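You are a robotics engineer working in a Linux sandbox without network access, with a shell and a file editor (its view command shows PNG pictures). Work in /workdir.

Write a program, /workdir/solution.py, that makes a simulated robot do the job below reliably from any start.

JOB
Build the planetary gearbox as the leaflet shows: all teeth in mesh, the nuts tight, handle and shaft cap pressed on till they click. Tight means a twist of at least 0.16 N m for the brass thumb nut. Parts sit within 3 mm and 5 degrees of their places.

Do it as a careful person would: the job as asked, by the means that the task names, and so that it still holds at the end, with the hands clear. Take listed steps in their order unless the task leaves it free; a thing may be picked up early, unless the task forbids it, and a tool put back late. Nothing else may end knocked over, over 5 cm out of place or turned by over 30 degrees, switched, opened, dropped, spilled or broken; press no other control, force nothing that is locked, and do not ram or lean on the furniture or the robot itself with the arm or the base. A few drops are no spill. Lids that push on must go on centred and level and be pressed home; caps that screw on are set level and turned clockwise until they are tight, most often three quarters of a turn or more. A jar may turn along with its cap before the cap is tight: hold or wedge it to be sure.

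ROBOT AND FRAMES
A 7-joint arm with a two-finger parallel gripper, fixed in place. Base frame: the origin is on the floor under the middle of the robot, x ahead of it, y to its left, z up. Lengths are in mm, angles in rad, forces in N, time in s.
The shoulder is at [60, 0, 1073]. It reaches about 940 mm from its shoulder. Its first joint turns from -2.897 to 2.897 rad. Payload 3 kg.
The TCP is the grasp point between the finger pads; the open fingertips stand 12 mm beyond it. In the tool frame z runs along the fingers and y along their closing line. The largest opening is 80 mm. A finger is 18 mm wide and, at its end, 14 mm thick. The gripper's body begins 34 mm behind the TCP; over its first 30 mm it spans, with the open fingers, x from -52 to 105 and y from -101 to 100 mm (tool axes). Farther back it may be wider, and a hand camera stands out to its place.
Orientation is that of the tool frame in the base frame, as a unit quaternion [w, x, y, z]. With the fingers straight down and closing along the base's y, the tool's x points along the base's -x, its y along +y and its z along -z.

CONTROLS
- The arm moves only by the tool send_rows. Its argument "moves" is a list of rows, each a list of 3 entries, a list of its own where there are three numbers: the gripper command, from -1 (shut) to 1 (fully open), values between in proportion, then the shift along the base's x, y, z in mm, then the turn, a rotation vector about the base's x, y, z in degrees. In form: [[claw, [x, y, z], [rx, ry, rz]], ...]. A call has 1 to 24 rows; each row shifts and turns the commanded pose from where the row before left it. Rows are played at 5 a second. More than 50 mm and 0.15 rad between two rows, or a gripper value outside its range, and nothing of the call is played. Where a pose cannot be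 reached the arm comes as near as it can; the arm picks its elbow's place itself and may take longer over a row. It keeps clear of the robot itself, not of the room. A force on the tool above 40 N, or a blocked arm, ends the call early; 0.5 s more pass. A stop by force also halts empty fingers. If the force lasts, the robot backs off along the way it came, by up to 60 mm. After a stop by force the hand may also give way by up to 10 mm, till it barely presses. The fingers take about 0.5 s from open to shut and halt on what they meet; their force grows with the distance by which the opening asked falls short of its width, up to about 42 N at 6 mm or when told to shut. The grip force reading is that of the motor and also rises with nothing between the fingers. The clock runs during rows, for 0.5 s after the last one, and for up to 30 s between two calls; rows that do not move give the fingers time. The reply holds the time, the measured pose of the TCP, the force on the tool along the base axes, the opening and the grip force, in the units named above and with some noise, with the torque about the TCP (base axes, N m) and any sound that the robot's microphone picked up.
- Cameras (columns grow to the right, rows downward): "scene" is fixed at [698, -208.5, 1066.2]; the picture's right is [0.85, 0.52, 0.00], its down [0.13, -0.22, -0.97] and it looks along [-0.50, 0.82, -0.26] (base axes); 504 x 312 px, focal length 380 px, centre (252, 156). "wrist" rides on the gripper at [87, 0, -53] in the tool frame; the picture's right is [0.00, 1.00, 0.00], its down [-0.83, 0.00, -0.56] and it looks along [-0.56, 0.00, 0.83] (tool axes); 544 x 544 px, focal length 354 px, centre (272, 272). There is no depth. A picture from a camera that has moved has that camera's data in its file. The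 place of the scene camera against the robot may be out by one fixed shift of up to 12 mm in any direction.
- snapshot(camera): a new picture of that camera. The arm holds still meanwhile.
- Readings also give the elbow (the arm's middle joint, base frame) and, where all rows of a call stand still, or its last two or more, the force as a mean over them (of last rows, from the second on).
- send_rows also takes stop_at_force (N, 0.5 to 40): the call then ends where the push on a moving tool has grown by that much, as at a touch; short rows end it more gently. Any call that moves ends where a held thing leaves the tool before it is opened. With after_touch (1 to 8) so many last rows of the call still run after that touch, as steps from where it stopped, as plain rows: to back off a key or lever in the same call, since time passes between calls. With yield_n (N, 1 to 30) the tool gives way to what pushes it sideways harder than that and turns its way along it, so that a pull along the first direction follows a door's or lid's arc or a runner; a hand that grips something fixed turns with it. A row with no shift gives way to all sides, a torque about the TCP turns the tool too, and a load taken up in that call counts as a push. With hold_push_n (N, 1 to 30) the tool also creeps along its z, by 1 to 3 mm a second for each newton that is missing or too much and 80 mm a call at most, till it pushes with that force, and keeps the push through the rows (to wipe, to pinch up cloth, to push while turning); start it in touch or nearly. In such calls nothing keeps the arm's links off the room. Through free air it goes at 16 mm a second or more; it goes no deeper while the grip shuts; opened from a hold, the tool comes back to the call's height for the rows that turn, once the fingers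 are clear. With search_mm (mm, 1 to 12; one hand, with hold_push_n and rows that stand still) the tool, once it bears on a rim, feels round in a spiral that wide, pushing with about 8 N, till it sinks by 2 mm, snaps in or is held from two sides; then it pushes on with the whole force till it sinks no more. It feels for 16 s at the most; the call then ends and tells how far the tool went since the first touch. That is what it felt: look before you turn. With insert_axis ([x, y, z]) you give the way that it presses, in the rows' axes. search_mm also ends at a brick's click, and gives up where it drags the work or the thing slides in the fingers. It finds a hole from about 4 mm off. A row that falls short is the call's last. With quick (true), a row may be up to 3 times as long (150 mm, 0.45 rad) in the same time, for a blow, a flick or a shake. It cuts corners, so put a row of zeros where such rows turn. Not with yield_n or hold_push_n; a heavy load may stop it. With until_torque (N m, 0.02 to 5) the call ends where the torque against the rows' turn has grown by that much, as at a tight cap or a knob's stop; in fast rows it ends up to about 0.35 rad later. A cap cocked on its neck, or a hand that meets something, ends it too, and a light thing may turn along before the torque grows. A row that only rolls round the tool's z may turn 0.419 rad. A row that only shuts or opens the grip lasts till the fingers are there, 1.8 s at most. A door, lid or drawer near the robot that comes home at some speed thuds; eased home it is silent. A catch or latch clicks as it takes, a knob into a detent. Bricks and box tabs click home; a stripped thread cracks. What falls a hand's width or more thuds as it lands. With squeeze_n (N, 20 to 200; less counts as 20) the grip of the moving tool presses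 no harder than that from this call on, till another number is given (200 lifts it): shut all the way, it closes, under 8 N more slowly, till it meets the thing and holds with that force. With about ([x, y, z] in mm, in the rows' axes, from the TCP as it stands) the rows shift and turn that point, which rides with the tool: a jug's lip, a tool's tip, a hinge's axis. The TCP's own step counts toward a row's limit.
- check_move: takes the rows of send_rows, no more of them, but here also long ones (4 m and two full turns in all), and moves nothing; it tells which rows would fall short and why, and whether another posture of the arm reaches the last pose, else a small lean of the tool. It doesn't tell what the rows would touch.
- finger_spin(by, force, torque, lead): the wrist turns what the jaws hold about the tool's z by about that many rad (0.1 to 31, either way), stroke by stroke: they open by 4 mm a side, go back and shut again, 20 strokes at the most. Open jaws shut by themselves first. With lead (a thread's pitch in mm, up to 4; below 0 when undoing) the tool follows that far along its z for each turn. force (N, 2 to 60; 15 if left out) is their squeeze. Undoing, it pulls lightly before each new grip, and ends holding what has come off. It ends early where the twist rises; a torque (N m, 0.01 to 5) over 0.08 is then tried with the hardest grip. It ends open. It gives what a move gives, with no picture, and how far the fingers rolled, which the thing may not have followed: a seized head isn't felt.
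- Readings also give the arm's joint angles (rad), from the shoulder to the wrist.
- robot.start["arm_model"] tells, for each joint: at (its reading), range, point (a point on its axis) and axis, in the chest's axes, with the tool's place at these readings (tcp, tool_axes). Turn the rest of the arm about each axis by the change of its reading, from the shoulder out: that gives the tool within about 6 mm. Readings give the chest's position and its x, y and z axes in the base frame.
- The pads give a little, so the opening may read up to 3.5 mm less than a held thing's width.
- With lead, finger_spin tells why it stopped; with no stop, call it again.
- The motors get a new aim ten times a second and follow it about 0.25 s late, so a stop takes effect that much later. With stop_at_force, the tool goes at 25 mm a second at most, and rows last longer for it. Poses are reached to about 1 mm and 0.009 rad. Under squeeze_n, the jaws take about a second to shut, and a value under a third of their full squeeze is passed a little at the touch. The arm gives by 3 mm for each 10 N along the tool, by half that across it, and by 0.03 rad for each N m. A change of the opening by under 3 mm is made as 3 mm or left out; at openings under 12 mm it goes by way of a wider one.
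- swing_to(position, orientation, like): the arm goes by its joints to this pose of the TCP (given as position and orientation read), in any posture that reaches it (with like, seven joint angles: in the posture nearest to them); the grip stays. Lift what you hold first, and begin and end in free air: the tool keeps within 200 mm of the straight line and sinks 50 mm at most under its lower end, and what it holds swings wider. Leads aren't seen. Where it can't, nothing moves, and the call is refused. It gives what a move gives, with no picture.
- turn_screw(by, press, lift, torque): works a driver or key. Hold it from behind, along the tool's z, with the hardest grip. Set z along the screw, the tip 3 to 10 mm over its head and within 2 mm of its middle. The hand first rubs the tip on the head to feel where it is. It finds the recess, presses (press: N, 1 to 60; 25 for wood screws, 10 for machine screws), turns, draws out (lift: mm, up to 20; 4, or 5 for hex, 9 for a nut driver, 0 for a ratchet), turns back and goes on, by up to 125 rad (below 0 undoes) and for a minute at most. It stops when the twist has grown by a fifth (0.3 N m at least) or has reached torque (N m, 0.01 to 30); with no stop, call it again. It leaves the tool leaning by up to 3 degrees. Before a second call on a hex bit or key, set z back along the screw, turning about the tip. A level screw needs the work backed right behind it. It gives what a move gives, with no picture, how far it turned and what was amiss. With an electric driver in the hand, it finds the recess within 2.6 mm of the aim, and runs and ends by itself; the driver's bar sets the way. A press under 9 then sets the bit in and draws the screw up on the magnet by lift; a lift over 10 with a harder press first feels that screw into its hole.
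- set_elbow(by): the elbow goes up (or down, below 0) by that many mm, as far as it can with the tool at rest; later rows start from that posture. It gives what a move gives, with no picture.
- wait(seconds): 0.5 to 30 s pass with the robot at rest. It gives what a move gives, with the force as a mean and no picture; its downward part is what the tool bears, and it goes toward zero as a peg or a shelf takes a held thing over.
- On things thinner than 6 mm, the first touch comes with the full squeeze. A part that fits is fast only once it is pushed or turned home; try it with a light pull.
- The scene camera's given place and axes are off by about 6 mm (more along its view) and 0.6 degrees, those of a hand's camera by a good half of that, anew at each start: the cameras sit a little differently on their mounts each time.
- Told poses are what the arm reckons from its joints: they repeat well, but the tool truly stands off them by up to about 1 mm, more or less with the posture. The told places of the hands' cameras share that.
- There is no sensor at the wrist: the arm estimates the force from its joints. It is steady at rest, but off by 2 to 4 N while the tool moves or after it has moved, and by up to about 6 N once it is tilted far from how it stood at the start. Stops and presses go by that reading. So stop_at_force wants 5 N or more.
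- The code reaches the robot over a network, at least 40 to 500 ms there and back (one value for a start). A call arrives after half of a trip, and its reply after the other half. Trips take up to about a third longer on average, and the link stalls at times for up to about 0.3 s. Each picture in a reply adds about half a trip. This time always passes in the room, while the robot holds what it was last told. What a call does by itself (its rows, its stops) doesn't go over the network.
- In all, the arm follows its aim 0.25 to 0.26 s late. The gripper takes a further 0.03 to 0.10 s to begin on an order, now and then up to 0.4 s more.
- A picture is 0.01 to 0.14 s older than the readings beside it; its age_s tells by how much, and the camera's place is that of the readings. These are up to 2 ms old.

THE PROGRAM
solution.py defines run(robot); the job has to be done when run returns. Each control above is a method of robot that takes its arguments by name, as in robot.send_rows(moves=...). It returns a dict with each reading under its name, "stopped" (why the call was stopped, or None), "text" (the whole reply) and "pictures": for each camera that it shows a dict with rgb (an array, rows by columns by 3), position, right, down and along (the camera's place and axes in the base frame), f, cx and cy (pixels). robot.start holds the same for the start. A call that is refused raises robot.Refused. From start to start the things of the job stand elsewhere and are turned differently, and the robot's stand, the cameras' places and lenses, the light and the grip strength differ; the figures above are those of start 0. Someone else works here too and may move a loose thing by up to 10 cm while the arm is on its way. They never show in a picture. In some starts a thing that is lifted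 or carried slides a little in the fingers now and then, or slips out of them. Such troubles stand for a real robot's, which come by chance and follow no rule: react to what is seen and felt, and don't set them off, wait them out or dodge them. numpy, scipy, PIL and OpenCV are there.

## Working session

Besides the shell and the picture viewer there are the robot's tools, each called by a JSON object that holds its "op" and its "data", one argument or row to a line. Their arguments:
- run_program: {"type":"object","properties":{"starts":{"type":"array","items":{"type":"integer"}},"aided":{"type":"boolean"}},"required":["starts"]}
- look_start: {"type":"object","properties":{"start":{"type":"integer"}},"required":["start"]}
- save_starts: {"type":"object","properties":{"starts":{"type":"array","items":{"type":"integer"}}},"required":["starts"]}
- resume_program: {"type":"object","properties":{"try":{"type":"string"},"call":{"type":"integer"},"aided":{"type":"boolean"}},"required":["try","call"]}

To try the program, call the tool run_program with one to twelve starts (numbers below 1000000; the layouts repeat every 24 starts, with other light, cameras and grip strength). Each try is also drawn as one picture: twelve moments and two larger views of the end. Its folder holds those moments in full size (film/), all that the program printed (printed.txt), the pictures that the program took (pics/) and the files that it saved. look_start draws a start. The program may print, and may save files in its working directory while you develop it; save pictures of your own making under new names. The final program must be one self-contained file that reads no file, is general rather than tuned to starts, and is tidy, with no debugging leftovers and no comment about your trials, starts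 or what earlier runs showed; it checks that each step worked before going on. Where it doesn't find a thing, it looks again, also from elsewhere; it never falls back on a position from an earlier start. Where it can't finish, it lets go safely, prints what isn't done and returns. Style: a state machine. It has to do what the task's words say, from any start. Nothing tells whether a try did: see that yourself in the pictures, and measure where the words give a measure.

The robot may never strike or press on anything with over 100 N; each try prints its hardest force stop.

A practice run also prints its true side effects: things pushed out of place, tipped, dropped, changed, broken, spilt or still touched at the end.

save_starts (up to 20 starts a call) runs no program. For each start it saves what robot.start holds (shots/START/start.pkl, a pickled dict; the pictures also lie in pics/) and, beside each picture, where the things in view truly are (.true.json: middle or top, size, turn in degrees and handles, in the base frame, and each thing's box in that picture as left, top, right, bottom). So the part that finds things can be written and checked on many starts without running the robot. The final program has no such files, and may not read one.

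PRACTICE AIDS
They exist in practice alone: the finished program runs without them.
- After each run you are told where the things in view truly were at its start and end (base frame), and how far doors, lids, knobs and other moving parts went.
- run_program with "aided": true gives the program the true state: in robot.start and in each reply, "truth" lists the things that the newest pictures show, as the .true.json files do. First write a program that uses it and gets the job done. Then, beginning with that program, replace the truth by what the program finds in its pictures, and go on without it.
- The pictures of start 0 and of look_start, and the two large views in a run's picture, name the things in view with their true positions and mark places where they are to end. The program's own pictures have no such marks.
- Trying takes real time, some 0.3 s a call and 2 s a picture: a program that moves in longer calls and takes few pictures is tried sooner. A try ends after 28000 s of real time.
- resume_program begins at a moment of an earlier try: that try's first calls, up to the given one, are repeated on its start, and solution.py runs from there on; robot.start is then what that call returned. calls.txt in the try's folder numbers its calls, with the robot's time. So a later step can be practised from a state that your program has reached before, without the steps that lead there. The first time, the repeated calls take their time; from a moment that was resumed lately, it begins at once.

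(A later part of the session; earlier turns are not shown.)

```bash
cd /workdir; cat dev/m5_arm.py dev/m6_plan.py
```

```text
# ----------------------------------------------------------------------------------------------
# The arm.
# ----------------------------------------------------------------------------------------------

FINGERS_DOWN = np.diag([-1.0, 1.0, -1.0, 1.0])
FINGERTIP = 12.0


def hand(position, yaw, lean=0.0):
    """A pose of the tool whose camera looks toward yaw, with the fingers leant that way."""
    return shift(position) @ turn("z", yaw) @ turn("y", -lean) @ FINGERS_DOWN


class Arm:
    """Moves the tool between poses and keeps the newest readings."""

    def __init__(self, robot):
        self.robot, self.camera = robot, Camera()
        self.shoulder = np.add(robot.start["chest position"], robot.start["arm_model"]["point"][0])
        self._read(robot.start)
        self.aim, self.opening = self.pose, 80.0

    def _read(self, reply):
        self.reply, self.sound = reply, str(reply.get("sound") or "")
        self.pose = shift(reply["position"])
        self.pose[:3, :3] = Rotation.from_quat(np.roll(reply["orientation"], -1)).as_matrix()
        self.gap, self.force = reply["finger_gap"], np.array(reply["force"], float)

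    def call(self, control, **arguments):
        """Uses a control that leaves the tool where it sees fit."""
        self._read(getattr(self.robot, control)(**arguments))
        note(control, {k: v for k, v in arguments.items() if k != "moves"}, brief(self.reply))  # dev
        self.aim = self.pose
        return self.reply

    def look(self):
        return keep(View(self.robot.snapshot(camera="wrist")["pictures"]["wrist"], self.camera, self.gap))

    def play(self, poses, **options):
        """Sends the tool through the poses. Tells whether it came to the last one unhindered."""
        for first in range(0, len(poses), 24):
            chunk = poses[first:first + 24]
            steps = [difference(pose, before) for before, pose in zip([self.aim] + chunk, chunk)]
            self.call("send_rows", moves=[[self.opening / 40 - 1, s[:3].tolist(), s[3:].tolist()] for s in steps], **options)
            error = difference(chunk[-1], self.pose)
            note("   miss", error.round(2))  # dev
            if self.reply["stopped"] or np.linalg.norm(error[:3]) > 8 or np.linalg.norm(error[3:]) > 3:
                return False
            self.aim = chunk[-1]
        return True

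    def line(self, goal, stride=30.0, **options):
        """Goes straight to a near pose."""
        step = difference(goal, self.aim)
        count = int(max(np.linalg.norm(step[:3]) / stride, np.linalg.norm(step[3:]) / 6)) + 1
        return self.play([moved(self.aim, step * (k + 1) / count) for k in range(count)], **options)

    def trim(self, goal, stride=30.0, **options):
        """Like line, but makes up for the distance by which the tool now stands off its aim."""
        return self.line(moved(self.aim, difference(goal, self.pose)), stride, **options)

    def rise(self, height, stride=25.0, **options):
        return self.line(shift(0, 0, height) @ self.aim, stride, **options)

    def grip(self, opening):
        self.opening = float(np.clip(opening, 0, 80))
        return self.play([self.aim])

    def bearing(self, point):
        return bearing_of(point - self.shoulder)

    def range(self, point):
        return apart(point, self.shoulder)

    def around(self, distance, bearing, height):
        return np.r_[self.shoulder[:2], 0] + polar(distance, bearing, height)

    def posture(self, pose):
        """A pose as range, bearing, height, the wrist's roll and the tool's lean."""
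        position = pose[:3, 3]
        local = turn("z", -self.bearing(position)) @ pose
        lean = swing(-UP, local[:3, 2])
        roll = yaw_of(nudge(np.r_[0, 0, 0, -lean]) @ local @ FINGERS_DOWN)
        return np.r_[self.range(position), self.bearing(position), position[2], 45 + wrap(roll - 45), lean[:2]]

    def pose_of(self, posture):
        return (shift(self.around(*posture[:3])) @ turn("z", posture[1]) @ nudge(np.r_[0, 0, 0, posture[4:], 0])
                @ hand(np.zeros(3), posture[3]))

    def slack(self, pose):
        """How many mm the arm has to spare at a pose, and how many degrees of the wrist's roll."""
        wrist = apply(pose, [0, 0, -207]) - self.shoulder
        along = wrist @ pose[:3, 2]
        across = np.linalg.norm(wrist - along * pose[:3, 2])
        return 719 - np.hypot(along, across - 88), 164 - abs(self.posture(pose)[3] - 45)

    def route(self, start, goal):
        """Poses that lead round the shoulder from one pose to another, close enough to be rows."""
        a, b = self.posture(start), self.posture(goal)
        change = np.abs(b - a)
        length = np.hypot(np.hypot(change[0], change[2]), np.radians(change[1]) * max(a[0], b[0]))
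        angle = np.hypot(abs(b[1] + b[3] - a[1] - a[3]), np.linalg.norm(change[4:])) + 0.5 * change[1]
        count = int(max(length / 32, angle / 7.5)) + 1
        return [self.pose_of(a + (b - a) * k / count) for k in range(count + 1)]

    def follow(self, corners):
        """Goes through the poses, with more put in where they lie too far apart."""
        poses = []
        for a, b in zip([self.aim] + corners, corners):
            step = difference(b, a)
            count = int(np.ceil(max(np.linalg.norm(step[:3]) / 36, np.linalg.norm(step[3:]) / 8) - 0.001))
            poses += [moved(a, step * (k + 1) / count) for k in range(count)]
        return self.play(poses)


# ----------------------------------------------------------------------------------------------
# The gearbox: the leaflet's steps, and where everything on the foot now stands.
# ----------------------------------------------------------------------------------------------

class Step:
    """A part's seat in the foot's frame. Entry is the height at which the part first meets what it goes onto.

    The seat lies at a radius and an angle from the axis, counted from the host part if it rides on one.
    The part's own turn is its phase, and ratio times the carrier's angle.
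    """

    def __init__(self, name, height, entry, radius=0.0, angle=0.0, host=None, ratio=0, phase=0.0):
        self.kind, self.height, self.entry = KINDS[name], height, entry
        self.radius, self.angle, self.host, self.ratio, self.phase = radius, angle, host, ratio, phase

    @property
    def depth(self):
        return self.entry - self.height


class Gearbox:
    """The foot and the parts that are seated on it."""

    def __init__(self, foot):
        self.foot, self.angle, self.done = foot, 60.0, 0
        self.carrier = Step("carrier", 20, 86, ratio=1)
        self.sun = Step("sun", 26, 86, ratio=4, phase=30)
        self.crank = Step("crank", 63.5, 76, ratio=4)
        self.steps = [
            Step("collar", 12, 86), self.carrier,
            *(Step("bearing", 26, 44, PIN_RADIUS, a, self.carrier) for a in THIRDS),
            Step("ring", 26, 73),
            *(Step("planet", 26, 44, PIN_RADIUS, a, self.carrier, -2, 15) for a in THIRDS),
            self.sun,
            *(Step("sleeve", 40, 73, POST_RADIUS, a) for a in THIRDS),
            Step("bridge", 54, 76),
            *(Step("nut", 62, 73, POST_RADIUS, a) for a in THIRDS),
            self.crank, Step("cap", 76, 86), Step("handle", 73.5, 87.5, CRANK_RADIUS, 0, self.crank)]

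    @property
    def step(self):
        return self.steps[self.done]

    @property
    def seated(self):
        return self.steps[:self.done]

    def seat(self, step, twist=0.0):
        host = step.host.phase + step.host.ratio * self.angle if step.host else 0
        return (self.foot @ shift(polar(step.radius, step.angle + host, step.height))
                @ turn("z", step.phase + step.ratio * self.angle + twist))

    def twists(self):
        """The turns at which the next part fits its seat, each with a cost where it differs from the leaflet's picture."""
        step = self.step
        if step is self.carrier:
            return [(twist, 25 * (twist % 120 > 0)) for twist in range(0, 360, 30)]
        if step is self.sun:
            return [(twist, 3 * (twist % 60 > 0)) for twist in range(0, 360, 30)]
        if step is self.crank:
            step.phase = self.sun.phase
            return [(twist, 6 * (abs(wrap(step.phase + 4 * self.angle + twist - 30, 120)) > 30)) for twist in range(0, 360, 60)]
        return [(twist, 0) for twist in range(0, 360, step.kind.period or 15)]

    def bodies(self):
        return [(FOOT, self.foot)] + [(step.kind.shape, self.seat(step)) for step in self.seated]

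    def add(self, pose):
        """Notes that the next part is seated, at this pose."""
        step = self.step
        twist = yaw_of(inverse(self.seat(step)) @ pose)
        if step is self.carrier:
            self.angle += wrap(twist, 120)
        elif step.ratio:
            step.phase += twist
        self.done += 1

    def measure(self, views, others=()):
        """Fits the foot and all that turns on it to the views. Tells whether they are where they were thought to be."""
        if self._fit(views, others):
            return True
        self._find_turns(views, others)
        return self._fit(views, others)

    def _fit(self, views, others):
        gears = [step for step in self.seated if step.ratio and step is not self.carrier]
        foot, angle, phases = self.foot, self.angle, [step.phase for step in gears]

        def bodies(value):
            self.foot, self.angle = moved(foot, value[:6]), angle + value[6]
            for step, phase, change in zip(gears, phases, value[7:]):
                step.phase = phase + change
            return self.bodies()
        sigma = [1.5, 1.5, 0.4, 0.05, 0.05, 0.7, 2] + [3] * len(gears)
        value, shares, counts = fit_bodies(bodies, sigma, views, others, 6, 350)
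        turning = [k + 1 for k, step in enumerate(self.seated) if step.ratio and counts[k + 1] > 60]
        good = shares[0] > 0.33 and (not turning or np.average(shares[turning], weights=counts[turning]) > 0.3)
        good = good and (self.crank not in self.seated or shares[self.steps.index(self.crank) + 1] > 0.3)
        note("BOX", good, value.round(2), shares.round(2))  # dev
        bodies(value * good)
        return good

    def _find_turns(self, views, others):
        """Looks for the foot's place and for the carrier's and the crank's turn over a wider range."""
        turns = [self.foot @ turn("z", a) for a in range(-6, 7, 2)]
        self.foot, _ = best_of(FOOT, turns, grid(8, 1), views, [*self.bodies()[1:], *others])

        def score(steps):
            bodies = self.bodies()
            return sum(scan(shape, [pose], np.zeros((1, 3)), views, [*bodies[:k], *bodies[k + 1:], *others])[0, 0]
                       for k, (shape, pose) in enumerate(bodies) if k and self.steps[k - 1] in steps)
        for owner, name, changes, steps in (
                (self, "angle", np.arange(-60, 60, 2), [s for s in self.seated if s.ratio in (1, -2)]),
                (self.crank, "phase", np.arange(-180, 180, 3), [s for s in self.seated if s is self.crank])):
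            start, scores = getattr(owner, name), []
            for change in changes if steps else [0]:
                setattr(owner, name, start + change)
                scores.append((score(steps) - 0.0003 * abs(change), change))
            setattr(owner, name, start + max(scores)[1])


# ----------------------------------------------------------------------------------------------
# Room for the hand.
# ----------------------------------------------------------------------------------------------

BODY_BOXES = np.array([
    [(-20, -101, -48), (20, 101, -32)], [(-32, -101, -140), (32, 101, -48)], [(-53, -30, -140), (-30, 30, -41)],
    [(70, -18, -140), (110, 18, -36)], [(0, -18, -140), (70, 18, -62)], [(-60, -60, -300), (60, 60, -140)]], float)


def finger_boxes(opening):
    """The fingers as boxes in the tool frame, each from its low corner to its high one."""
    half, boxes = opening / 2, []
    for width, thickness, z0, z1 in ((9, 14, -6, FINGERTIP), (10.5, 22, -18, -6), (10.5, 32, -34, -18)):
        boxes += [[(-width, half, z0), (width, half + thickness, z1)], [(-width, -half - thickness, z0), (width, -half, z1)]]
    return np.array(boxes, float)


def hand_boxes(opening):
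    return np.vstack([BODY_BOXES, finger_boxes(opening)])


def box_round(shape, pose):
    points = apply(pose, shape.cloud)
    return np.array([[points.min(0), points.max(0)]])


def underside(tool, boxes):
    """The height of the boxes' lowest corner."""
    return float(tool[2, 3] + np.minimum(boxes[:, 0] * tool[2, :3], boxes[:, 1] * tool[2, :3]).sum(1).min())


def overlap(tool, boxes, points, margin):
    """How far the tool has to rise for its boxes, widened by a margin, to stand above all the points."""
    points = points[(points[:, 2] > underside(tool, boxes) - 25) & (np.abs(points[:, :2] - tool[:2, 3]).max(1) < 280)]
    local, up = apply(inverse(tool), points), tool[2, :3] + 1e-9
    worst = -25.0
    for low, high in boxes:
        a, b = (low - [margin, margin, 0] - local) / up, (high + [margin, margin, 0] - local) / up
        enter, leave = np.minimum(a, b).max(1), np.maximum(a, b).min(1)
        worst = max(worst, np.max(-enter[enter < leave], initial=worst))
    return float(worst)


def cloud(bodies):
    return np.vstack([np.zeros((0, 3))] + [apply(pose, shape.cloud) for shape, pose in bodies])


def grasps(kind, pose):
    """Poses of the tool that hold a part, each with the part's width there."""
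    for point, yaw, width in kind.grips:
        for lean in (0,) if kind.shape is NUT else (0, 8, -8, 15, -15, 22, -22, -30):
            tool = pose @ shift(0, 0, 9 * abs(np.sin(np.radians(lean)))) @ hand(point, yaw, lean) @ shift(0, 0, -FINGERTIP)
            if tool[2, 2] < -0.8 and abs(tool[2, 1]) < 0.35:
                yield tool, width
    if kind.period <= 60 and tilt_of(pose) > 25:
        shape, heading = kind.shape, bearing_of(pose[:3, 2])
        headings = range(0, 360, 30) if tilt_of(pose) > 165 else (heading, heading + 180)
        for height, yaw, lean in itertools.product(shape.top * np.array([0.5, 0.65]), headings, (-45, -38, -25, 0, 15, 23)):
            point = apply(pose, [0, 0, height])
            tool = hand(point, yaw, lean) @ shift(0, 0, -4)
            tool = shift(0, 0, max(0, lowest(shape, pose) + 1.5 - underside(tool, finger_boxes(20)))) @ tool
            x, _, z = apply(inverse(tool), point)
            if abs(x) < 7.5 and z < 10.5:
                band = shape.cloud[np.abs(shape.cloud[:, 2] - height) < 11]
                yield tool, 2 * np.hypot(band[:, 0], band[:, 1]).max()
```

```bash
cd /workdir; sed -n 308,422p dev/m7_job.py
```

```text
        self.fastened = "torque" in (reply["stopped"] or "") and self.left() < 2.5
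        return self.retreat

    def press(self):
        """Pushes the cap or the handle home."""
        arm = self.arm
        arm.call("send_rows", moves=[[-1, [0, 0, 0], [0, 0, 0]]] * 15, hold_push_n=PRESS_FORCE)
        note("PRESSED", self.left(), arm.reply)  # dev
        self.fastened = "click" in arm.reply["text"]
        return self.release

    def release(self):
        self.held = None
        self.arm.grip(self.width + 6)
        return self.retreat

    def retreat(self):
        self.arm.rise(max(35, 92 - self.box.step.height - self.left()), 10)
        self.arm.grip(80)
        return self.check

    def check(self):
        """Makes sure by sight that the part sits in its place."""
        arm, box, step = self.arm, self.box, self.box.step
        shape, views = step.kind.shape, [arm.look()]
        twist = yaw_of(inverse(box.seat(step)) @ self.seated_tool @ self.last_held)
        while True:
            box.measure(views, [(shape, box.seat(step, twist))])
            turns = [box.seat(step, twist + a) for a in (range(-12, 13, 3) if step.kind.period else [0])]
            pose, _ = best_of(shape, turns, np.outer(np.arange(-2, step.depth), UP), views, box.bodies())
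            pose, share = fit(shape, pose, views, [0.4, 0.4, 1, 1.5, 1.5, 3 if step.kind.period else 0.01], box.bodies(), 3)
            note("CHECK", difference(pose, box.seat(step, twist)), share); mark(views[-1], "check", box.bodies() + [(shape, pose)])  # dev
            if share > LIKELY and self.is_seated(pose):
                return self.finish(pose)
            if len(views) == 2:
                self.last_seen = pose[:3, 3]
                return self.search
            self.go(self.over(pose[:3, 3], 140, 50 if arm.posture(arm.pose)[3] < 0 else -50, 0, 0))
            views.append(arm.look())

    def finish(self, pose):
        self.box.add(pose)
        self.part, self.setbacks = None, 0
        return self.choose

    def set_down(self):
        """Puts the held part on a free spot of a board, as upright as the hand can get it, to take it anew."""
        arm, part = self.arm, self.part
        self.setback("it cannot be held in a way that fits")
        rest = self.resting(self.held, self.width, arm.pose[:3, 3])
        if not rest:
            raise Stuck(f"there is no place to put the {part.kind.name} down")
        self.put_down(rest[1])
        pose = rest[1] @ self.last_held
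        self.last_seen = apply(pose, part.kind.shape.middle)
        if tilt_of(tidied(part.kind, pose)) > 30:
            return self.search
        part.pose = level(tidied(part.kind, pose))
        part.pose[2, 3], part.failed = self.room.table + BOARD, []
        self.loose.append(part)
        return self.choose

    # --- States: the end ----------------------------------------------------------------------

    def inspect(self):
        return self.withdraw

    def withdraw(self):
        """Puts down what is still in the fingers and takes the hand away."""
        arm = self.arm
        try:
            if self.held is not None:
                arm.rise(max(0, self.room.table + 95 - lowest(self.part.kind.shape, arm.pose @ self.held)), 5)
                rest = self.resting(self.held, self.width, arm.pose[:3, 3])
                if rest:
                    self.put_down(rest[1])
        except Dropped:
            self.held = None
        arm.rise(max(0, TABLE + 170 - arm.pose[2, 3]), 10)
        return self.report

    def report(self):
        left = self.box.steps[self.box.done:] if self.box else Gearbox(None).steps
        print("Not fitted: " + ", ".join(step.kind.name for step in left) if left else "The gearbox is built.")

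    # --- Seeing -------------------------------------------------------------------------------

    def feet_in(self, view, centre, radius, spread):
        """Rough poses of the foot that a view suggests, the likeliest first."""
        points = [p for p in propose(BASE, [view], centre, radius, [TABLE + 8]) if 300 < self.arm.range(p) < 880 and view.shows(p)]
        found = [best_of(FOOT, [shift(*p[:2], TABLE) @ turn("z", a) for a in range(0, 120, 10)], grid(spread, spread / 9), [view])
                 for p in points[:10]]
        return [pose for pose, _ in sorted(found, key=lambda item: -item[1])]

    def locate_gearbox(self, views):
        """Follows the gearbox in those views that show it, also if it was pushed aside."""
        box = self.box
        views = nearest_views(views, box.foot[:3, 3], 2)
        if not views or box.measure(views):
            return
        for foot in self.feet_in(views[0], box.foot[:3, 3], 200, 9)[:2]:
            foot[2, 3] = self.room.table
            turns = [shift(foot[:3, 3] - box.foot[:3, 3]) @ box.foot @ turn("z", a) for a in range(-60, 60, 2)]
            foot, _ = best_of(FOOT, turns, grid(4, 1), views, [(s, shift(foot[:3, 3] - box.foot[:3, 3]) @ p) for s, p in box.bodies()[1:]])
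            before, box.foot = box.foot, foot
            if box.measure(views):
                return
            box.foot = before

    def refind_gearbox(self):
        views = []
        for roll in (-40, 40):
            self.go(self.over(self.box.foot[:3, 3], 200, roll, -10, 40))
            views.append(self.arm.look())
        self.locate_gearbox(views)
```

```bash
cd /workdir; cat dev/devhead.py dev/build.py dev/x3.py; echo ------; cat runs/007_start8/log.txt | cut -c1-260; ls runs/007_start0 runs/007_start8; cat runs/007_start0/* 2>/dev/null | head -20
```

```text
import pickle as _pickle
_LOG=[None]; VIEWS=[]
np.set_printoptions(precision=2,suppress=True,linewidth=200)
def note(*a):
    if _LOG[0] is None: _LOG[0]=open('log.txt','a')
    print(*a,file=_LOG[0],flush=True)
def brief(r):
    skip=('clock','position','orientation','force','ft_torque','finger_gap','gripper_force','joint angles','elbow','chest','joints allow')
    extra=[l for l in r['text'].split('\n') if not l.startswith(skip) and l.strip()]
    return 't%.1f p%s F%s T%s gap%.1f q7 %.2f %s'%(r['clock'],r['position'],r['force'],r['ft_torque'],r['finger_gap'],r['joint angles'][6],' | '.join(extra)[:600])
def keep(view):
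    view.number=len(VIEWS); VIEWS.append(view)
    _pickle.dump(dict(rgb=view.rgb.astype(np.uint8),tool=view.tool,gap=view.gap,f=view.focal,centre=view.centre,mount=view.camera.mount),open('v%03d.pkl'%view.number,'wb'))
    note('VIEW',view.number)
    return view
def mark(view,tag,bodies):
    _pickle.dump((view.number,view.camera.mount,[([k for k,v in globals().items() if v is s and k.isupper()][0],p) for s,p in bodies]),open('m%03d_%s.pkl'%(view.number,tag),'wb'))
"""build.py [extra.py ...] -> /workdir/solution.py (dev build);  build.py final -> clean build"""
import glob,sys,re
final=sys.argv[1:]==['final']
src=''.join(open(f).read() for f in sorted(glob.glob('/workdir/dev/m[0-9]*_*.py')))
if final:
    src=''.join(l for l in src.splitlines(True) if not l.rstrip().endswith('# dev'))
    src=re.sub(r'return keep\((.*)\)\n',r'return \1\n',src)
else:
    src+='\n'+open('/workdir/dev/devhead.py').read()+''.join('\n'+open(f).read() for f in sys.argv[1:])
compile(src,'solution.py','exec')
open('/workdir/solution.py','w').write(src); print(len(src.splitlines()),'lines')
def run(robot):
    job=Job(robot); job.choose=job.report; job.report=lambda:None; job.choose=job.report
    job.run()
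    print(len(job.loose),'parts')
------
===== find_foot None 0.0
send_rows {} t3.8 p[351.3, 403.1, 959.9] F[0.6, -0.1, 0.0] T[-0.18, -0.06, 0.09] gap79.9 q7 -0.00 
   miss [ 0.96  0.22  0.1  -0.26  0.07 -0.13]
VIEW 0
send_rows {} t9.9 p[43.4, 762.7, 960.1] F[-0.8, -1.5, 0.3] T[0.2, -0.07, 0.14] gap79.9 q7 0.02 out of reach, approached as far as the arm can: row 19 (row 19: the arm is stretched; short by 13.0 mm and 0.017 rad)
   miss [-10.39   6.83  -0.1   -0.26  -0.27   0.81]
send_rows {} t11.2 p[43.6, 761.2, 974.7] F[0.0, -1.3, -1.0] T[-0.02, -0.11, 0.12] gap79.9 q7 0.01 out of reach, approached as far as the arm can: row 3 (row 3: the arm is stretched; short by 8.0 mm and 0.0 rad)
   miss [-0.2   1.5  15.4  -0.08  0.08 -0.01]
send_rows {} t12.0 p[42.2, 761.3, 973.9] F[-0.1, -0.7, -0.9] T[-0.13, -0.19, 0.27] gap79.9 q7 0.01 out of reach, approached as far as the arm can: row 1 (row 1: the arm is stretched; short by 13.0 mm and 0.017 rad)
   miss [ -9.19   8.23 -13.9   -0.34  -0.19   0.8 ]
send_rows {} t13.2 p[41.9, 759.3, 988.8] F[-0.5, -0.8, -1.1] T[0.01, -0.26, 0.28] gap79.9 q7 0.01 out of reach, approached as far as the arm can: row 3 (row 3: the arm is stretched; short by 8.0 mm and 0.0 rad)
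   miss [ 0.3   2.   15.1  -0.08 -0.08  0.01]
send_rows {} t14.1 p[41.9, 759.0, 988.4] F[-0.5, -0.8, -1.1] T[0.01, -0.23, 0.37] gap79.9 q7 0.01 out of reach, approached as far as the arm can: row 1 (row 1: the arm is stretched; short by 13.0 mm and 0.017 rad)
   miss [ -8.89  10.53 -28.4   -0.34  -0.19   0.8 ]
send_rows {} t15.3 p[41.3, 757.7, 995.6] F[-1.6, -1.0, -0.4] T[-0.13, -0.14, 0.12] gap79.9 q7 0.00 out of reach, approached as far as the arm can: row 2 (row 2: the arm is stretched; short by 8.0 mm and 0.0 rad)
   miss [ 0.6   1.3  22.8  -0.17 -0.01 -0.08]
===== withdraw None 15.3
send_rows {} t16.1 p[41.3, 757.7, 995.6] F[-1.6, -1.1, -0.2] T[-0.12, -0.16, 0.11] gap79.9 q7 0.00 mean force: [-1.51, -1.02, -0.28]
   miss [0. 0. 0. 0. 0. 0.]
===== <lambda> None 16.1
runs/007_start0:
log.txt
pics
printed.txt
solution.py
v000.pkl
v001.pkl
v002.pkl
v003.pkl
v004.pkl
v005.pkl
v006.pkl
v007.pkl
v008.pkl
v009.pkl
v010.pkl
v011.pkl
v012.pkl
v013.pkl
v014.pkl
v015.pkl
v016.pkl

runs/007_start8:
calls.txt
film
film.png
log.txt
pics
printed.txt
solution.py
v000.pkl
===== find_foot None 0.0
send_rows {} t4.3 p[303.7, 540.2, 959.7] F[-0.6, -1.8, 0.8] T[0.04, -0.06, 0.03] gap80.1 q7 0.09 
   miss [-0.44 -0.03  0.3   0.18 -0.12  0.1 ]
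VIEW 0
===== survey collar 4.3
send_rows {} t10.2 p[335.7, 573.0, 899.7] F[-0.6, -1.4, 1.6] T[0.08, -0.21, 0.1] gap60.0 q7 -2.31 
   miss [ 0.2  -0.13  0.3  -0.07  0.22 -0.16]
VIEW 1
send_rows {} t13.4 p[336.1, 572.6, 899.7] F[-0.4, -1.6, 1.4] T[-0.05, -0.07, -0.07] gap25.0 q7 -1.03 
   miss [-0.2   0.27  0.3  -0.19 -0.17 -0.03]
VIEW 2
send_rows {} t18.2 p[335.1, 573.1, 899.5] F[-0.4, -0.8, -0.6] T[0.03, -0.05, 0.06] gap45.1 q7 1.24 
   miss [ 0.8  -0.23  0.5   0.23  0.1   0.01]
VIEW 3
send_rows {} t21.3 p[335.1, 572.9, 899.7] F[-0.4, 0.0, 0.1] T[-0.02, -0.05, 0.04] gap80.1 q7 0.10 
   miss [ 0.8  -0.03  0.3  -0.02  0.25  0.02]
VIEW 4
send_rows {} t24.8 p[401.1, 413.5, 959.9] F[0.0, -1.8, 1.4] T[0.02, 0.03, -0.12] gap80.1 q7 0.03 
   miss [ 0.46  0.86  0.1  -0.09 -0.03 -0.09]
VIEW 5
```

```bash
cd /workdir; cat dev/m3_parts.py dev/m2_shape.py
```

```text
# ----------------------------------------------------------------------------------------------
# The parts, each in its own frame: z from its underside, x along its first arm, lug or tooth.
# ----------------------------------------------------------------------------------------------

THIRDS = (0, 120, 240)
POST_RADIUS, PIN_RADIUS, CRANK_RADIUS = 74.0, 36.0, 40.0
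TEETH = toothed(12, [(13.1, 1.6), (17, 1.8), (20.85, 0.5)])


def rod(diameter, bottom, top, centre=(0, 0)):
    return circle(diameter, centre), bottom, top


def rods(diameter, bottom, top, radius):
    return [rod(diameter, bottom, top, polar(radius, angle)) for angle in THIRDS]


def spokes(length, bottom, top):
    return [(rotated(box(0, length, -7.9, 7.9), angle), bottom, top) for angle in THIRDS]


def hexagon(across, bottom, top):
    return rotated(circle(across / np.cos(np.pi / 6), corners=6), 30), bottom, top


FOOT = Shape([rod(175.6, 1.5, 12), rod(7.63, 12, 85.9), *rods(15.6, 12, 25.8, POST_RADIUS),
              *rods(7.63, 25.8, 60.4, POST_RADIUS), *rods(5.9, 60.4, 72.3, POST_RADIUS)], spacing=1.5)
COLLAR = Shape([rod(21.8, 0.2, 7.8)], [rod(8.7, 0.2, 7.8)], spacing=0.7)
CARRIER = Shape([rod(25.6, 0.2, 5.8), *spokes(43.8, 0.2, 5.8), *rods(7.65, 5.8, 23.3, PIN_RADIUS)], [rod(8.3, 0.2, 5.8)])
BEARING = Shape([rod(21.8, 0.1, 6.9)], [rod(8.5, 0.1, 6.9)], spacing=0.7,
                marks=[(circle(d), z, facing) for d in (11.2, 18.4) for z, facing in ((0.1, -1), (6.9, 1))])
RING = Shape([rod(131.6, 0.15, 13.85), *rods(21.6, 0.15, 13.85, POST_RADIUS)],
             [(toothed(36, [(51.8, 3.9), (57, 2.0)], 5), 0.15, 13.85), *rods(9.8, 0.15, 13.85, POST_RADIUS)])
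PLANET = Shape([(TEETH, 0.3, 11.8), rod(28.3, 0.3, 12.9), rod(19.55, 12.9, 23.3)],
               [rod(22.4, 0.3, 7), rod(9.8, 7, 23.3)], spacing=0.8)
SUN = Shape([(TEETH, 0.2, 12.4), rod(28.3, 0.2, 13.4), rod(20, 13.4, 37.2), hexagon(15, 37.2, 49.3)],
            [rod(8.4, 0.2, 49.3)], spacing=0.8)
SLEEVE = Shape([rod(15.85, 0.1, 13.9)], [rod(8.35, 0.1, 13.9)], spacing=0.7)
BRIDGE = Shape([rod(37.5, 0.25, 7.75), *spokes(POST_RADIUS, 0.25, 7.75), *rods(21.7, 0.25, 7.75, POST_RADIUS)],
               [rod(22.5, 0.25, 7.75), *rods(9.8, 0.25, 7.75, POST_RADIUS)])
NUT = Shape([rod(14, 0.1, 2.8), rod(23.2, 2.8, 12.8)], [rod(6.6, 0.1, 12.8)], spacing=0.7)
CRANK = Shape([rod(26.9, 0.1, 10), (box(-34.7, 48.75, -7.9, 7.9), 0.1, 10), rod(28.2, 0.1, 14.5, (-34.7, 0)),
               rod(6.9, 10, 23.2, (CRANK_RADIUS, 0))], [hexagon(15.7, 0.1, 10)])
CAP = Shape([rod(17.65, 0.1, 12.3)], [rod(8, 0.1, 10)], spacing=0.7)
HANDLE = Shape([rod(17.5, 0.1, 21.8), rod(14.5, 21.8, 23.7)], [rod(7.5, 0.1, 14)], spacing=0.7)

FINGER = Shape([(box(-9.3, 9.3, -0.3, 14.5), -6.5, 12.3)]
               + [(box(-10.5, 10.5, 7.5 + 2.2 * k, 16 + 2 * k), -9.5 - 3 * k, -6.5 - 3 * k) for k in range(12)], spacing=2)
FINGER_LINES = (((9.1, 1.5, 9.75), (9.1, 11.5, 9.75)), ((-9.1, 1.5, -5.15), (-9.1, 6.5, -5.15)),
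                ((9.1, 9.38, 8.25), (9.1, 9.49, -3.65)), ((9.1, 14.15, 8.25), (9.1, 14.28, -3.65)))


def finger_places(gap):
    return [turn("z", side) @ shift(0, gap / 2, 0) for side in (0, 180)]


def finger_edges(gap):
    """Points on the fingers' edges that the hand camera sees, and their directions (tool frame)."""
    point = np.vstack([np.linspace(a, b, 16) for a, b in FINGER_LINES]) + [0, gap / 2, 0]
    tangent = np.vstack([np.tile(unit(np.subtract(b, a)), (16, 1)) for a, b in FINGER_LINES])
    return np.vstack([point, point * [1, -1, 1]]), np.vstack([tangent, tangent * [1, -1, 1]])


def ramp(value, low, high):
    return np.clip((value - low) / (high - low), 0, 1)


def tinted(hue, strength, width=13.0):
    """A paint: how well a picture's hue, saturation and brightness agree with a colour."""
    return lambda h, s, b: np.exp(-0.5 * (wrap(h - hue) / width) ** 4) * ramp(s, 0.45 * strength, strength)


def grey(dark, dim, bright, glaring):
    return lambda h, s, b: ramp(s, 0.26, 0.12) * ramp(b, dark, dim) * ramp(b, glaring, bright)


def brass(h, s, b):
    """Polished brass is yellow, or white where it mirrors a lamp."""
    return np.maximum(tinted(-80, 0.7, 17)(h, s - 0.45 * ramp(s, 0.7, 0.4) * s, b), ramp(b, 0.9, 1.0))


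def round_grips(height, width):
    return [((0, 0, height), yaw, width) for yaw in range(0, 360, 15)]


def arm_grips(height, radii):
    return [(polar(r, a, height), a + side, 16) for r in radii for a in THIRDS for side in (0, 180)]


class Kind:
    """A sort of part: how it looks, after what turn it looks the same, and where it can be held."""

    def __init__(self, name, shape, paint, period=0, grips=(), count=1, reversible=False, painted=None):
        self.name, self.shape, self.paint, self.period = name, shape, paint, period
        self.grips, self.count, self.reversible = grips, count, reversible
        chance = np.random.default_rng(0)
        skin = chance.permutation(np.nonzero(painted(shape.skin) if painted else np.ones(len(shape.skin)))[0])
        self.skin, self.outward = shape.skin[skin[:130]], shape.outward[skin[:130]]
        rim = chance.permutation(np.nonzero(shape.sharp & (shape.prism >= 0))[0])[:110]
        self.rim, self.first, self.second = shape.point[rim], shape.first[rim], shape.second[rim]
        self.template = self._template()

    def _template(self):
        """The part from above, averaged over all turns and less its mean, on a 2 mm grid."""
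        line = np.arange(-int(self.shape.radius / 2) - 4, int(self.shape.radius / 2) + 5) * 2.0
        radius = np.hypot(*np.meshgrid(line, line))
        rings = np.arange(0, line[-1] + 1)
        points = np.array([[polar(r, a, self.shape.bottom + 3) for a in range(0, 360, 3)] for r in rings])
        cover = np.interp(radius, rings, self.shape.contains(points).mean(1))
        inside = radius <= line[-1]
        template = (cover - cover[inside].mean()) * inside
        return (template / np.sum(template * cover)).astype(np.float32)


KINDS = {kind.name: kind for kind in (
    Kind("carrier", CARRIER, tinted(-83, 0.85), 120, arm_grips(1, (29,)), painted=lambda p: p[:, 2] < 6),
    Kind("crank", CRANK, tinted(-5, 0.6), 360, [((0, 0, 1.5), yaw, 27) for yaw in (0, 180)]),
    Kind("bridge", BRIDGE, tinted(130, 0.4, 16), 120, arm_grips(0.5, (31, 50)), reversible=True),
    Kind("ring", RING, grey(-1.6, -0.6, 0.45, 0.9), 120, reversible=True, grips=[
        (polar(58.6, a + b, 2), a + b + side, 14.5) for a in THIRDS for b in range(25, 100, 10) for side in (90, -90)]),
    Kind("planet", PLANET, tinted(-45, 0.65), 30, round_grips(14.5, 20), 3),
    Kind("sun", SUN, tinted(180, 0.45, 16), 60, round_grips(26, 20)),
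    Kind("collar", COLLAR, tinted(60, 0.4, 18), 0, round_grips(1.5, 22), reversible=True),
    Kind("cap", CAP, tinted(-146, 0.55), 0, round_grips(3, 18)),
    Kind("nut", NUT, brass, 0, round_grips(3.5, 24), 3),
    Kind("bearing", BEARING, tinted(-8, 0.45, 16), 0, round_grips(1, 22), 3, True,
         lambda p: np.abs(np.hypot(p[:, 0], p[:, 1]) - 7.4) < 1.4),
    Kind("sleeve", SLEEVE, grey(-0.9, 0.45, 2, 3), 0, round_grips(3, 16), 3, True),
    Kind("handle", HANDLE, grey(-9, -8, -0.9, -0.4), 0, round_grips(9, 18)))}
BASE = Kind("foot", FOOT, lambda h, s, b: ramp(b, 0.8, -2.2), 120)
CLOTH = tinted(180, 0.3, 25)


def wood(h, s, b):
    return tinted(-60, 0.26, 16)(h, s, b) * ramp(s, 0.6, 0.48)


# ----------------------------------------------------------------------------------------------
# Shapes. Every part is a stack of upright prisms, some of them holes.
# ----------------------------------------------------------------------------------------------

def circle(diameter, centre=(0, 0), corners=None):
    corners = corners or int(np.clip(diameter * 3, 48, 240))
    angles = np.arange(corners) * 2 * np.pi / corners
    return np.c_[np.cos(angles), np.sin(angles)] * diameter / 2 + np.asarray(centre)[:2]


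def rotated(outline, angle):
    return np.asarray(outline, float) @ turn("z", angle)[:2, :2].T


def box(x0, x1, y0, y1):
    return np.array([[x0, y0], [x1, y0], [x1, y1], [x0, y1]], float)


def toothed(count, flank, phase=0.0):
    """A gear's outline from one flank of a tooth, given as rising (radius, half width) pairs."""
    tooth = [(r, -w) for r, w in flank] + [(r, w) for r, w in flank[::-1]]
    return np.vstack([rotated(tooth, phase + 360.0 * k / count) for k in range(count)])


class Shape:
    """A rigid body: a map of its columns for solid tests and samples of its edges and faces."""

    CELL = 0.2

    def __init__(self, solids, holes=(), marks=(), spacing=1.0):
        self.prisms = [(o, z0, z1, 1) for o, z0, z1 in solids] + [(o, z0, z1, -1) for o, z0, z1 in holes]
        corners = np.vstack([prism[0] for prism in self.prisms])
        self.origin = corners.min(0) - 1
        self._map_columns(np.ceil((corners.max(0) + 1 - self.origin) / self.CELL).astype(int))
        self.bottom, self.top = min(s[1] for s in solids), max(s[2] for s in solids)
        self.radius = float(np.linalg.norm(corners, axis=1).max())
        self.middle = np.array([0, 0, (self.bottom + self.top) / 2])
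        self.reach = float(np.hypot(self.radius, (self.top - self.bottom) / 2))
        self._sample(spacing)
        self.cloud = np.vstack([self.point[self.sharp][::2], self.skin[::7]])
        for outline, z, facing in marks:
            self._paint(np.c_[outline, np.full(len(outline), z)], facing)

    def _map_columns(self, size):
        self.low = np.full(size[::-1], np.inf, np.float32)
        self.high = -self.low
        for outline, z0, z1, sign in self.prisms:
            mask = np.zeros(self.low.shape, np.uint8)
            cv2.fillPoly(mask, [np.round((outline - self.origin) / self.CELL * 16).astype(np.int32)], 1, shift=4)
            mask = mask > 0
            if sign > 0:
                self.low[mask] = np.minimum(self.low[mask], z0)
                self.high[mask] = np.maximum(self.high[mask], z1)
            else:
                from_below, from_above = mask & (self.low > z0 - 0.01), mask & (self.high < z1 + 0.01)
                self.low[from_below] = z1
                self.high[from_above] = z0

    def contains(self, points):
        cell = np.round((points[..., :2] - self.origin) / self.CELL).astype(int)
        column = np.clip(cell[..., 0], 0, self.low.shape[1] - 1)
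        row = np.clip(cell[..., 1], 0, self.low.shape[0] - 1)
        return (points[..., 2] > self.low[row, column]) & (points[..., 2] < self.high[row, column])

    def _sample(self, spacing):
        edges, faces = [], []
        for index, (outline, z0, z1, sign) in enumerate(self.prisms):
            start = np.c_[outline, np.zeros(len(outline))]
            side = np.roll(start, -1, 0) - start
            length = np.linalg.norm(side, axis=1)
            normal = sign * np.cross(unit(side), UP)
            ends = np.cumsum(length)
            along = (np.arange(int(ends[-1] / spacing)) + 0.5) * ends[-1] / int(ends[-1] / spacing)
            k = np.searchsorted(ends, along)
            rim = start[k] + unit(side)[k] * (along - ends[k] + length[k])[:, None]
            for z, facing in ((z0, -sign), (z1, sign)) if sign > 0 else ((z0, -1), (z1, 1)):
                edges.append((rim + z * UP, unit(side)[k], normal[k], np.tile(facing * UP, (len(k), 1)), index))
            before = np.roll(normal, 1, 0)
            convex = sign * np.cross(before, normal)[:, 2] > -0.1
            for z in np.arange(z0 + spacing / 2, z1, spacing):
                edges.append((start[convex] + z * UP, np.tile(UP, (convex.sum(), 1)), before[convex], normal[convex], index))
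            for z in np.arange(z0 + spacing, z1 - spacing / 2, 2 * spacing):
                faces.append((rim[::2] + z * UP, normal[k][::2]))
        point, tangent, first, second = (np.vstack([e[i] for e in edges]) for i in range(4))
        prism = np.concatenate([np.full(len(e[0]), e[4]) for e in edges])
        sharp = np.sum(first * second, 1) < 0.8
        real = self.contains(point - 0.35 * (first + second)) & ~self.contains(point + 0.35 * (first + second))
        for a, b in ((first, second), (second, first)):
            real &= ~(sharp & self.contains(point + 0.45 * a - 0.35 * b))
        self.point, self.tangent, self.first, self.second, self.sharp, self.prism = (
            values[real] for values in (point, tangent, first, second, sharp, prism))
        stride = int(1.5 * spacing / self.CELL)
        rows, columns = np.nonzero((self.high > self.low)[::stride, ::stride])
        xy = np.c_[columns, rows] * stride * self.CELL + self.origin
        for heights, facing in ((self.high, UP), (self.low, -UP)):
            faces.append((np.c_[xy, heights[rows * stride, columns * stride]], np.tile(facing, (len(xy), 1))))
        skin, outward = (np.vstack([f[i] for f in faces]) for i in range(2))
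        bare = self.contains(skin - 0.35 * outward) & ~self.contains(skin + 0.35 * outward)
        self.skin, self.outward = skin[bare], outward[bare]

    def _paint(self, line, facing):
        """Adds a line where the colour changes on a level face."""
        normal = np.tile(facing * UP, (len(line), 1))
        self.point = np.vstack([self.point, line])
        self.tangent = np.vstack([self.tangent, unit(np.roll(line, -1, 0) - np.roll(line, 1, 0))])
        self.first, self.second = np.vstack([self.first, normal]), np.vstack([self.second, normal])
        self.sharp = np.r_[self.sharp, np.ones(len(line), bool)]
        self.prism = np.r_[self.prism, np.full(len(line), -1)]

    def hides(self, points, eye):
        """Tells for each point whether the body stands between it and the eye (all in its frame)."""
        ray = unit(eye - points)
        nearest = np.sum((self.middle - points) * ray, 1)
        half = self.reach ** 2 - np.sum((self.middle - points) ** 2, 1) + nearest ** 2
        near = np.nonzero((half > 0) & (nearest + np.sqrt(np.abs(half)) > 0))[0]
        hidden = np.zeros(len(points), bool)
        if len(near):
            enter = np.maximum(nearest[near] - np.sqrt(half[near]), 0)
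            leave = nearest[near] + np.sqrt(half[near])
            steps = np.linspace(0, 1, int(np.clip(2 * self.reach, 40, 110))) ** 1.5
            depth = enter[:, None] + (leave - enter)[:, None] * steps
            hidden[near] = self.contains(points[near, None] + ray[near, None] * depth[..., None]).any(1)
        return hidden
```

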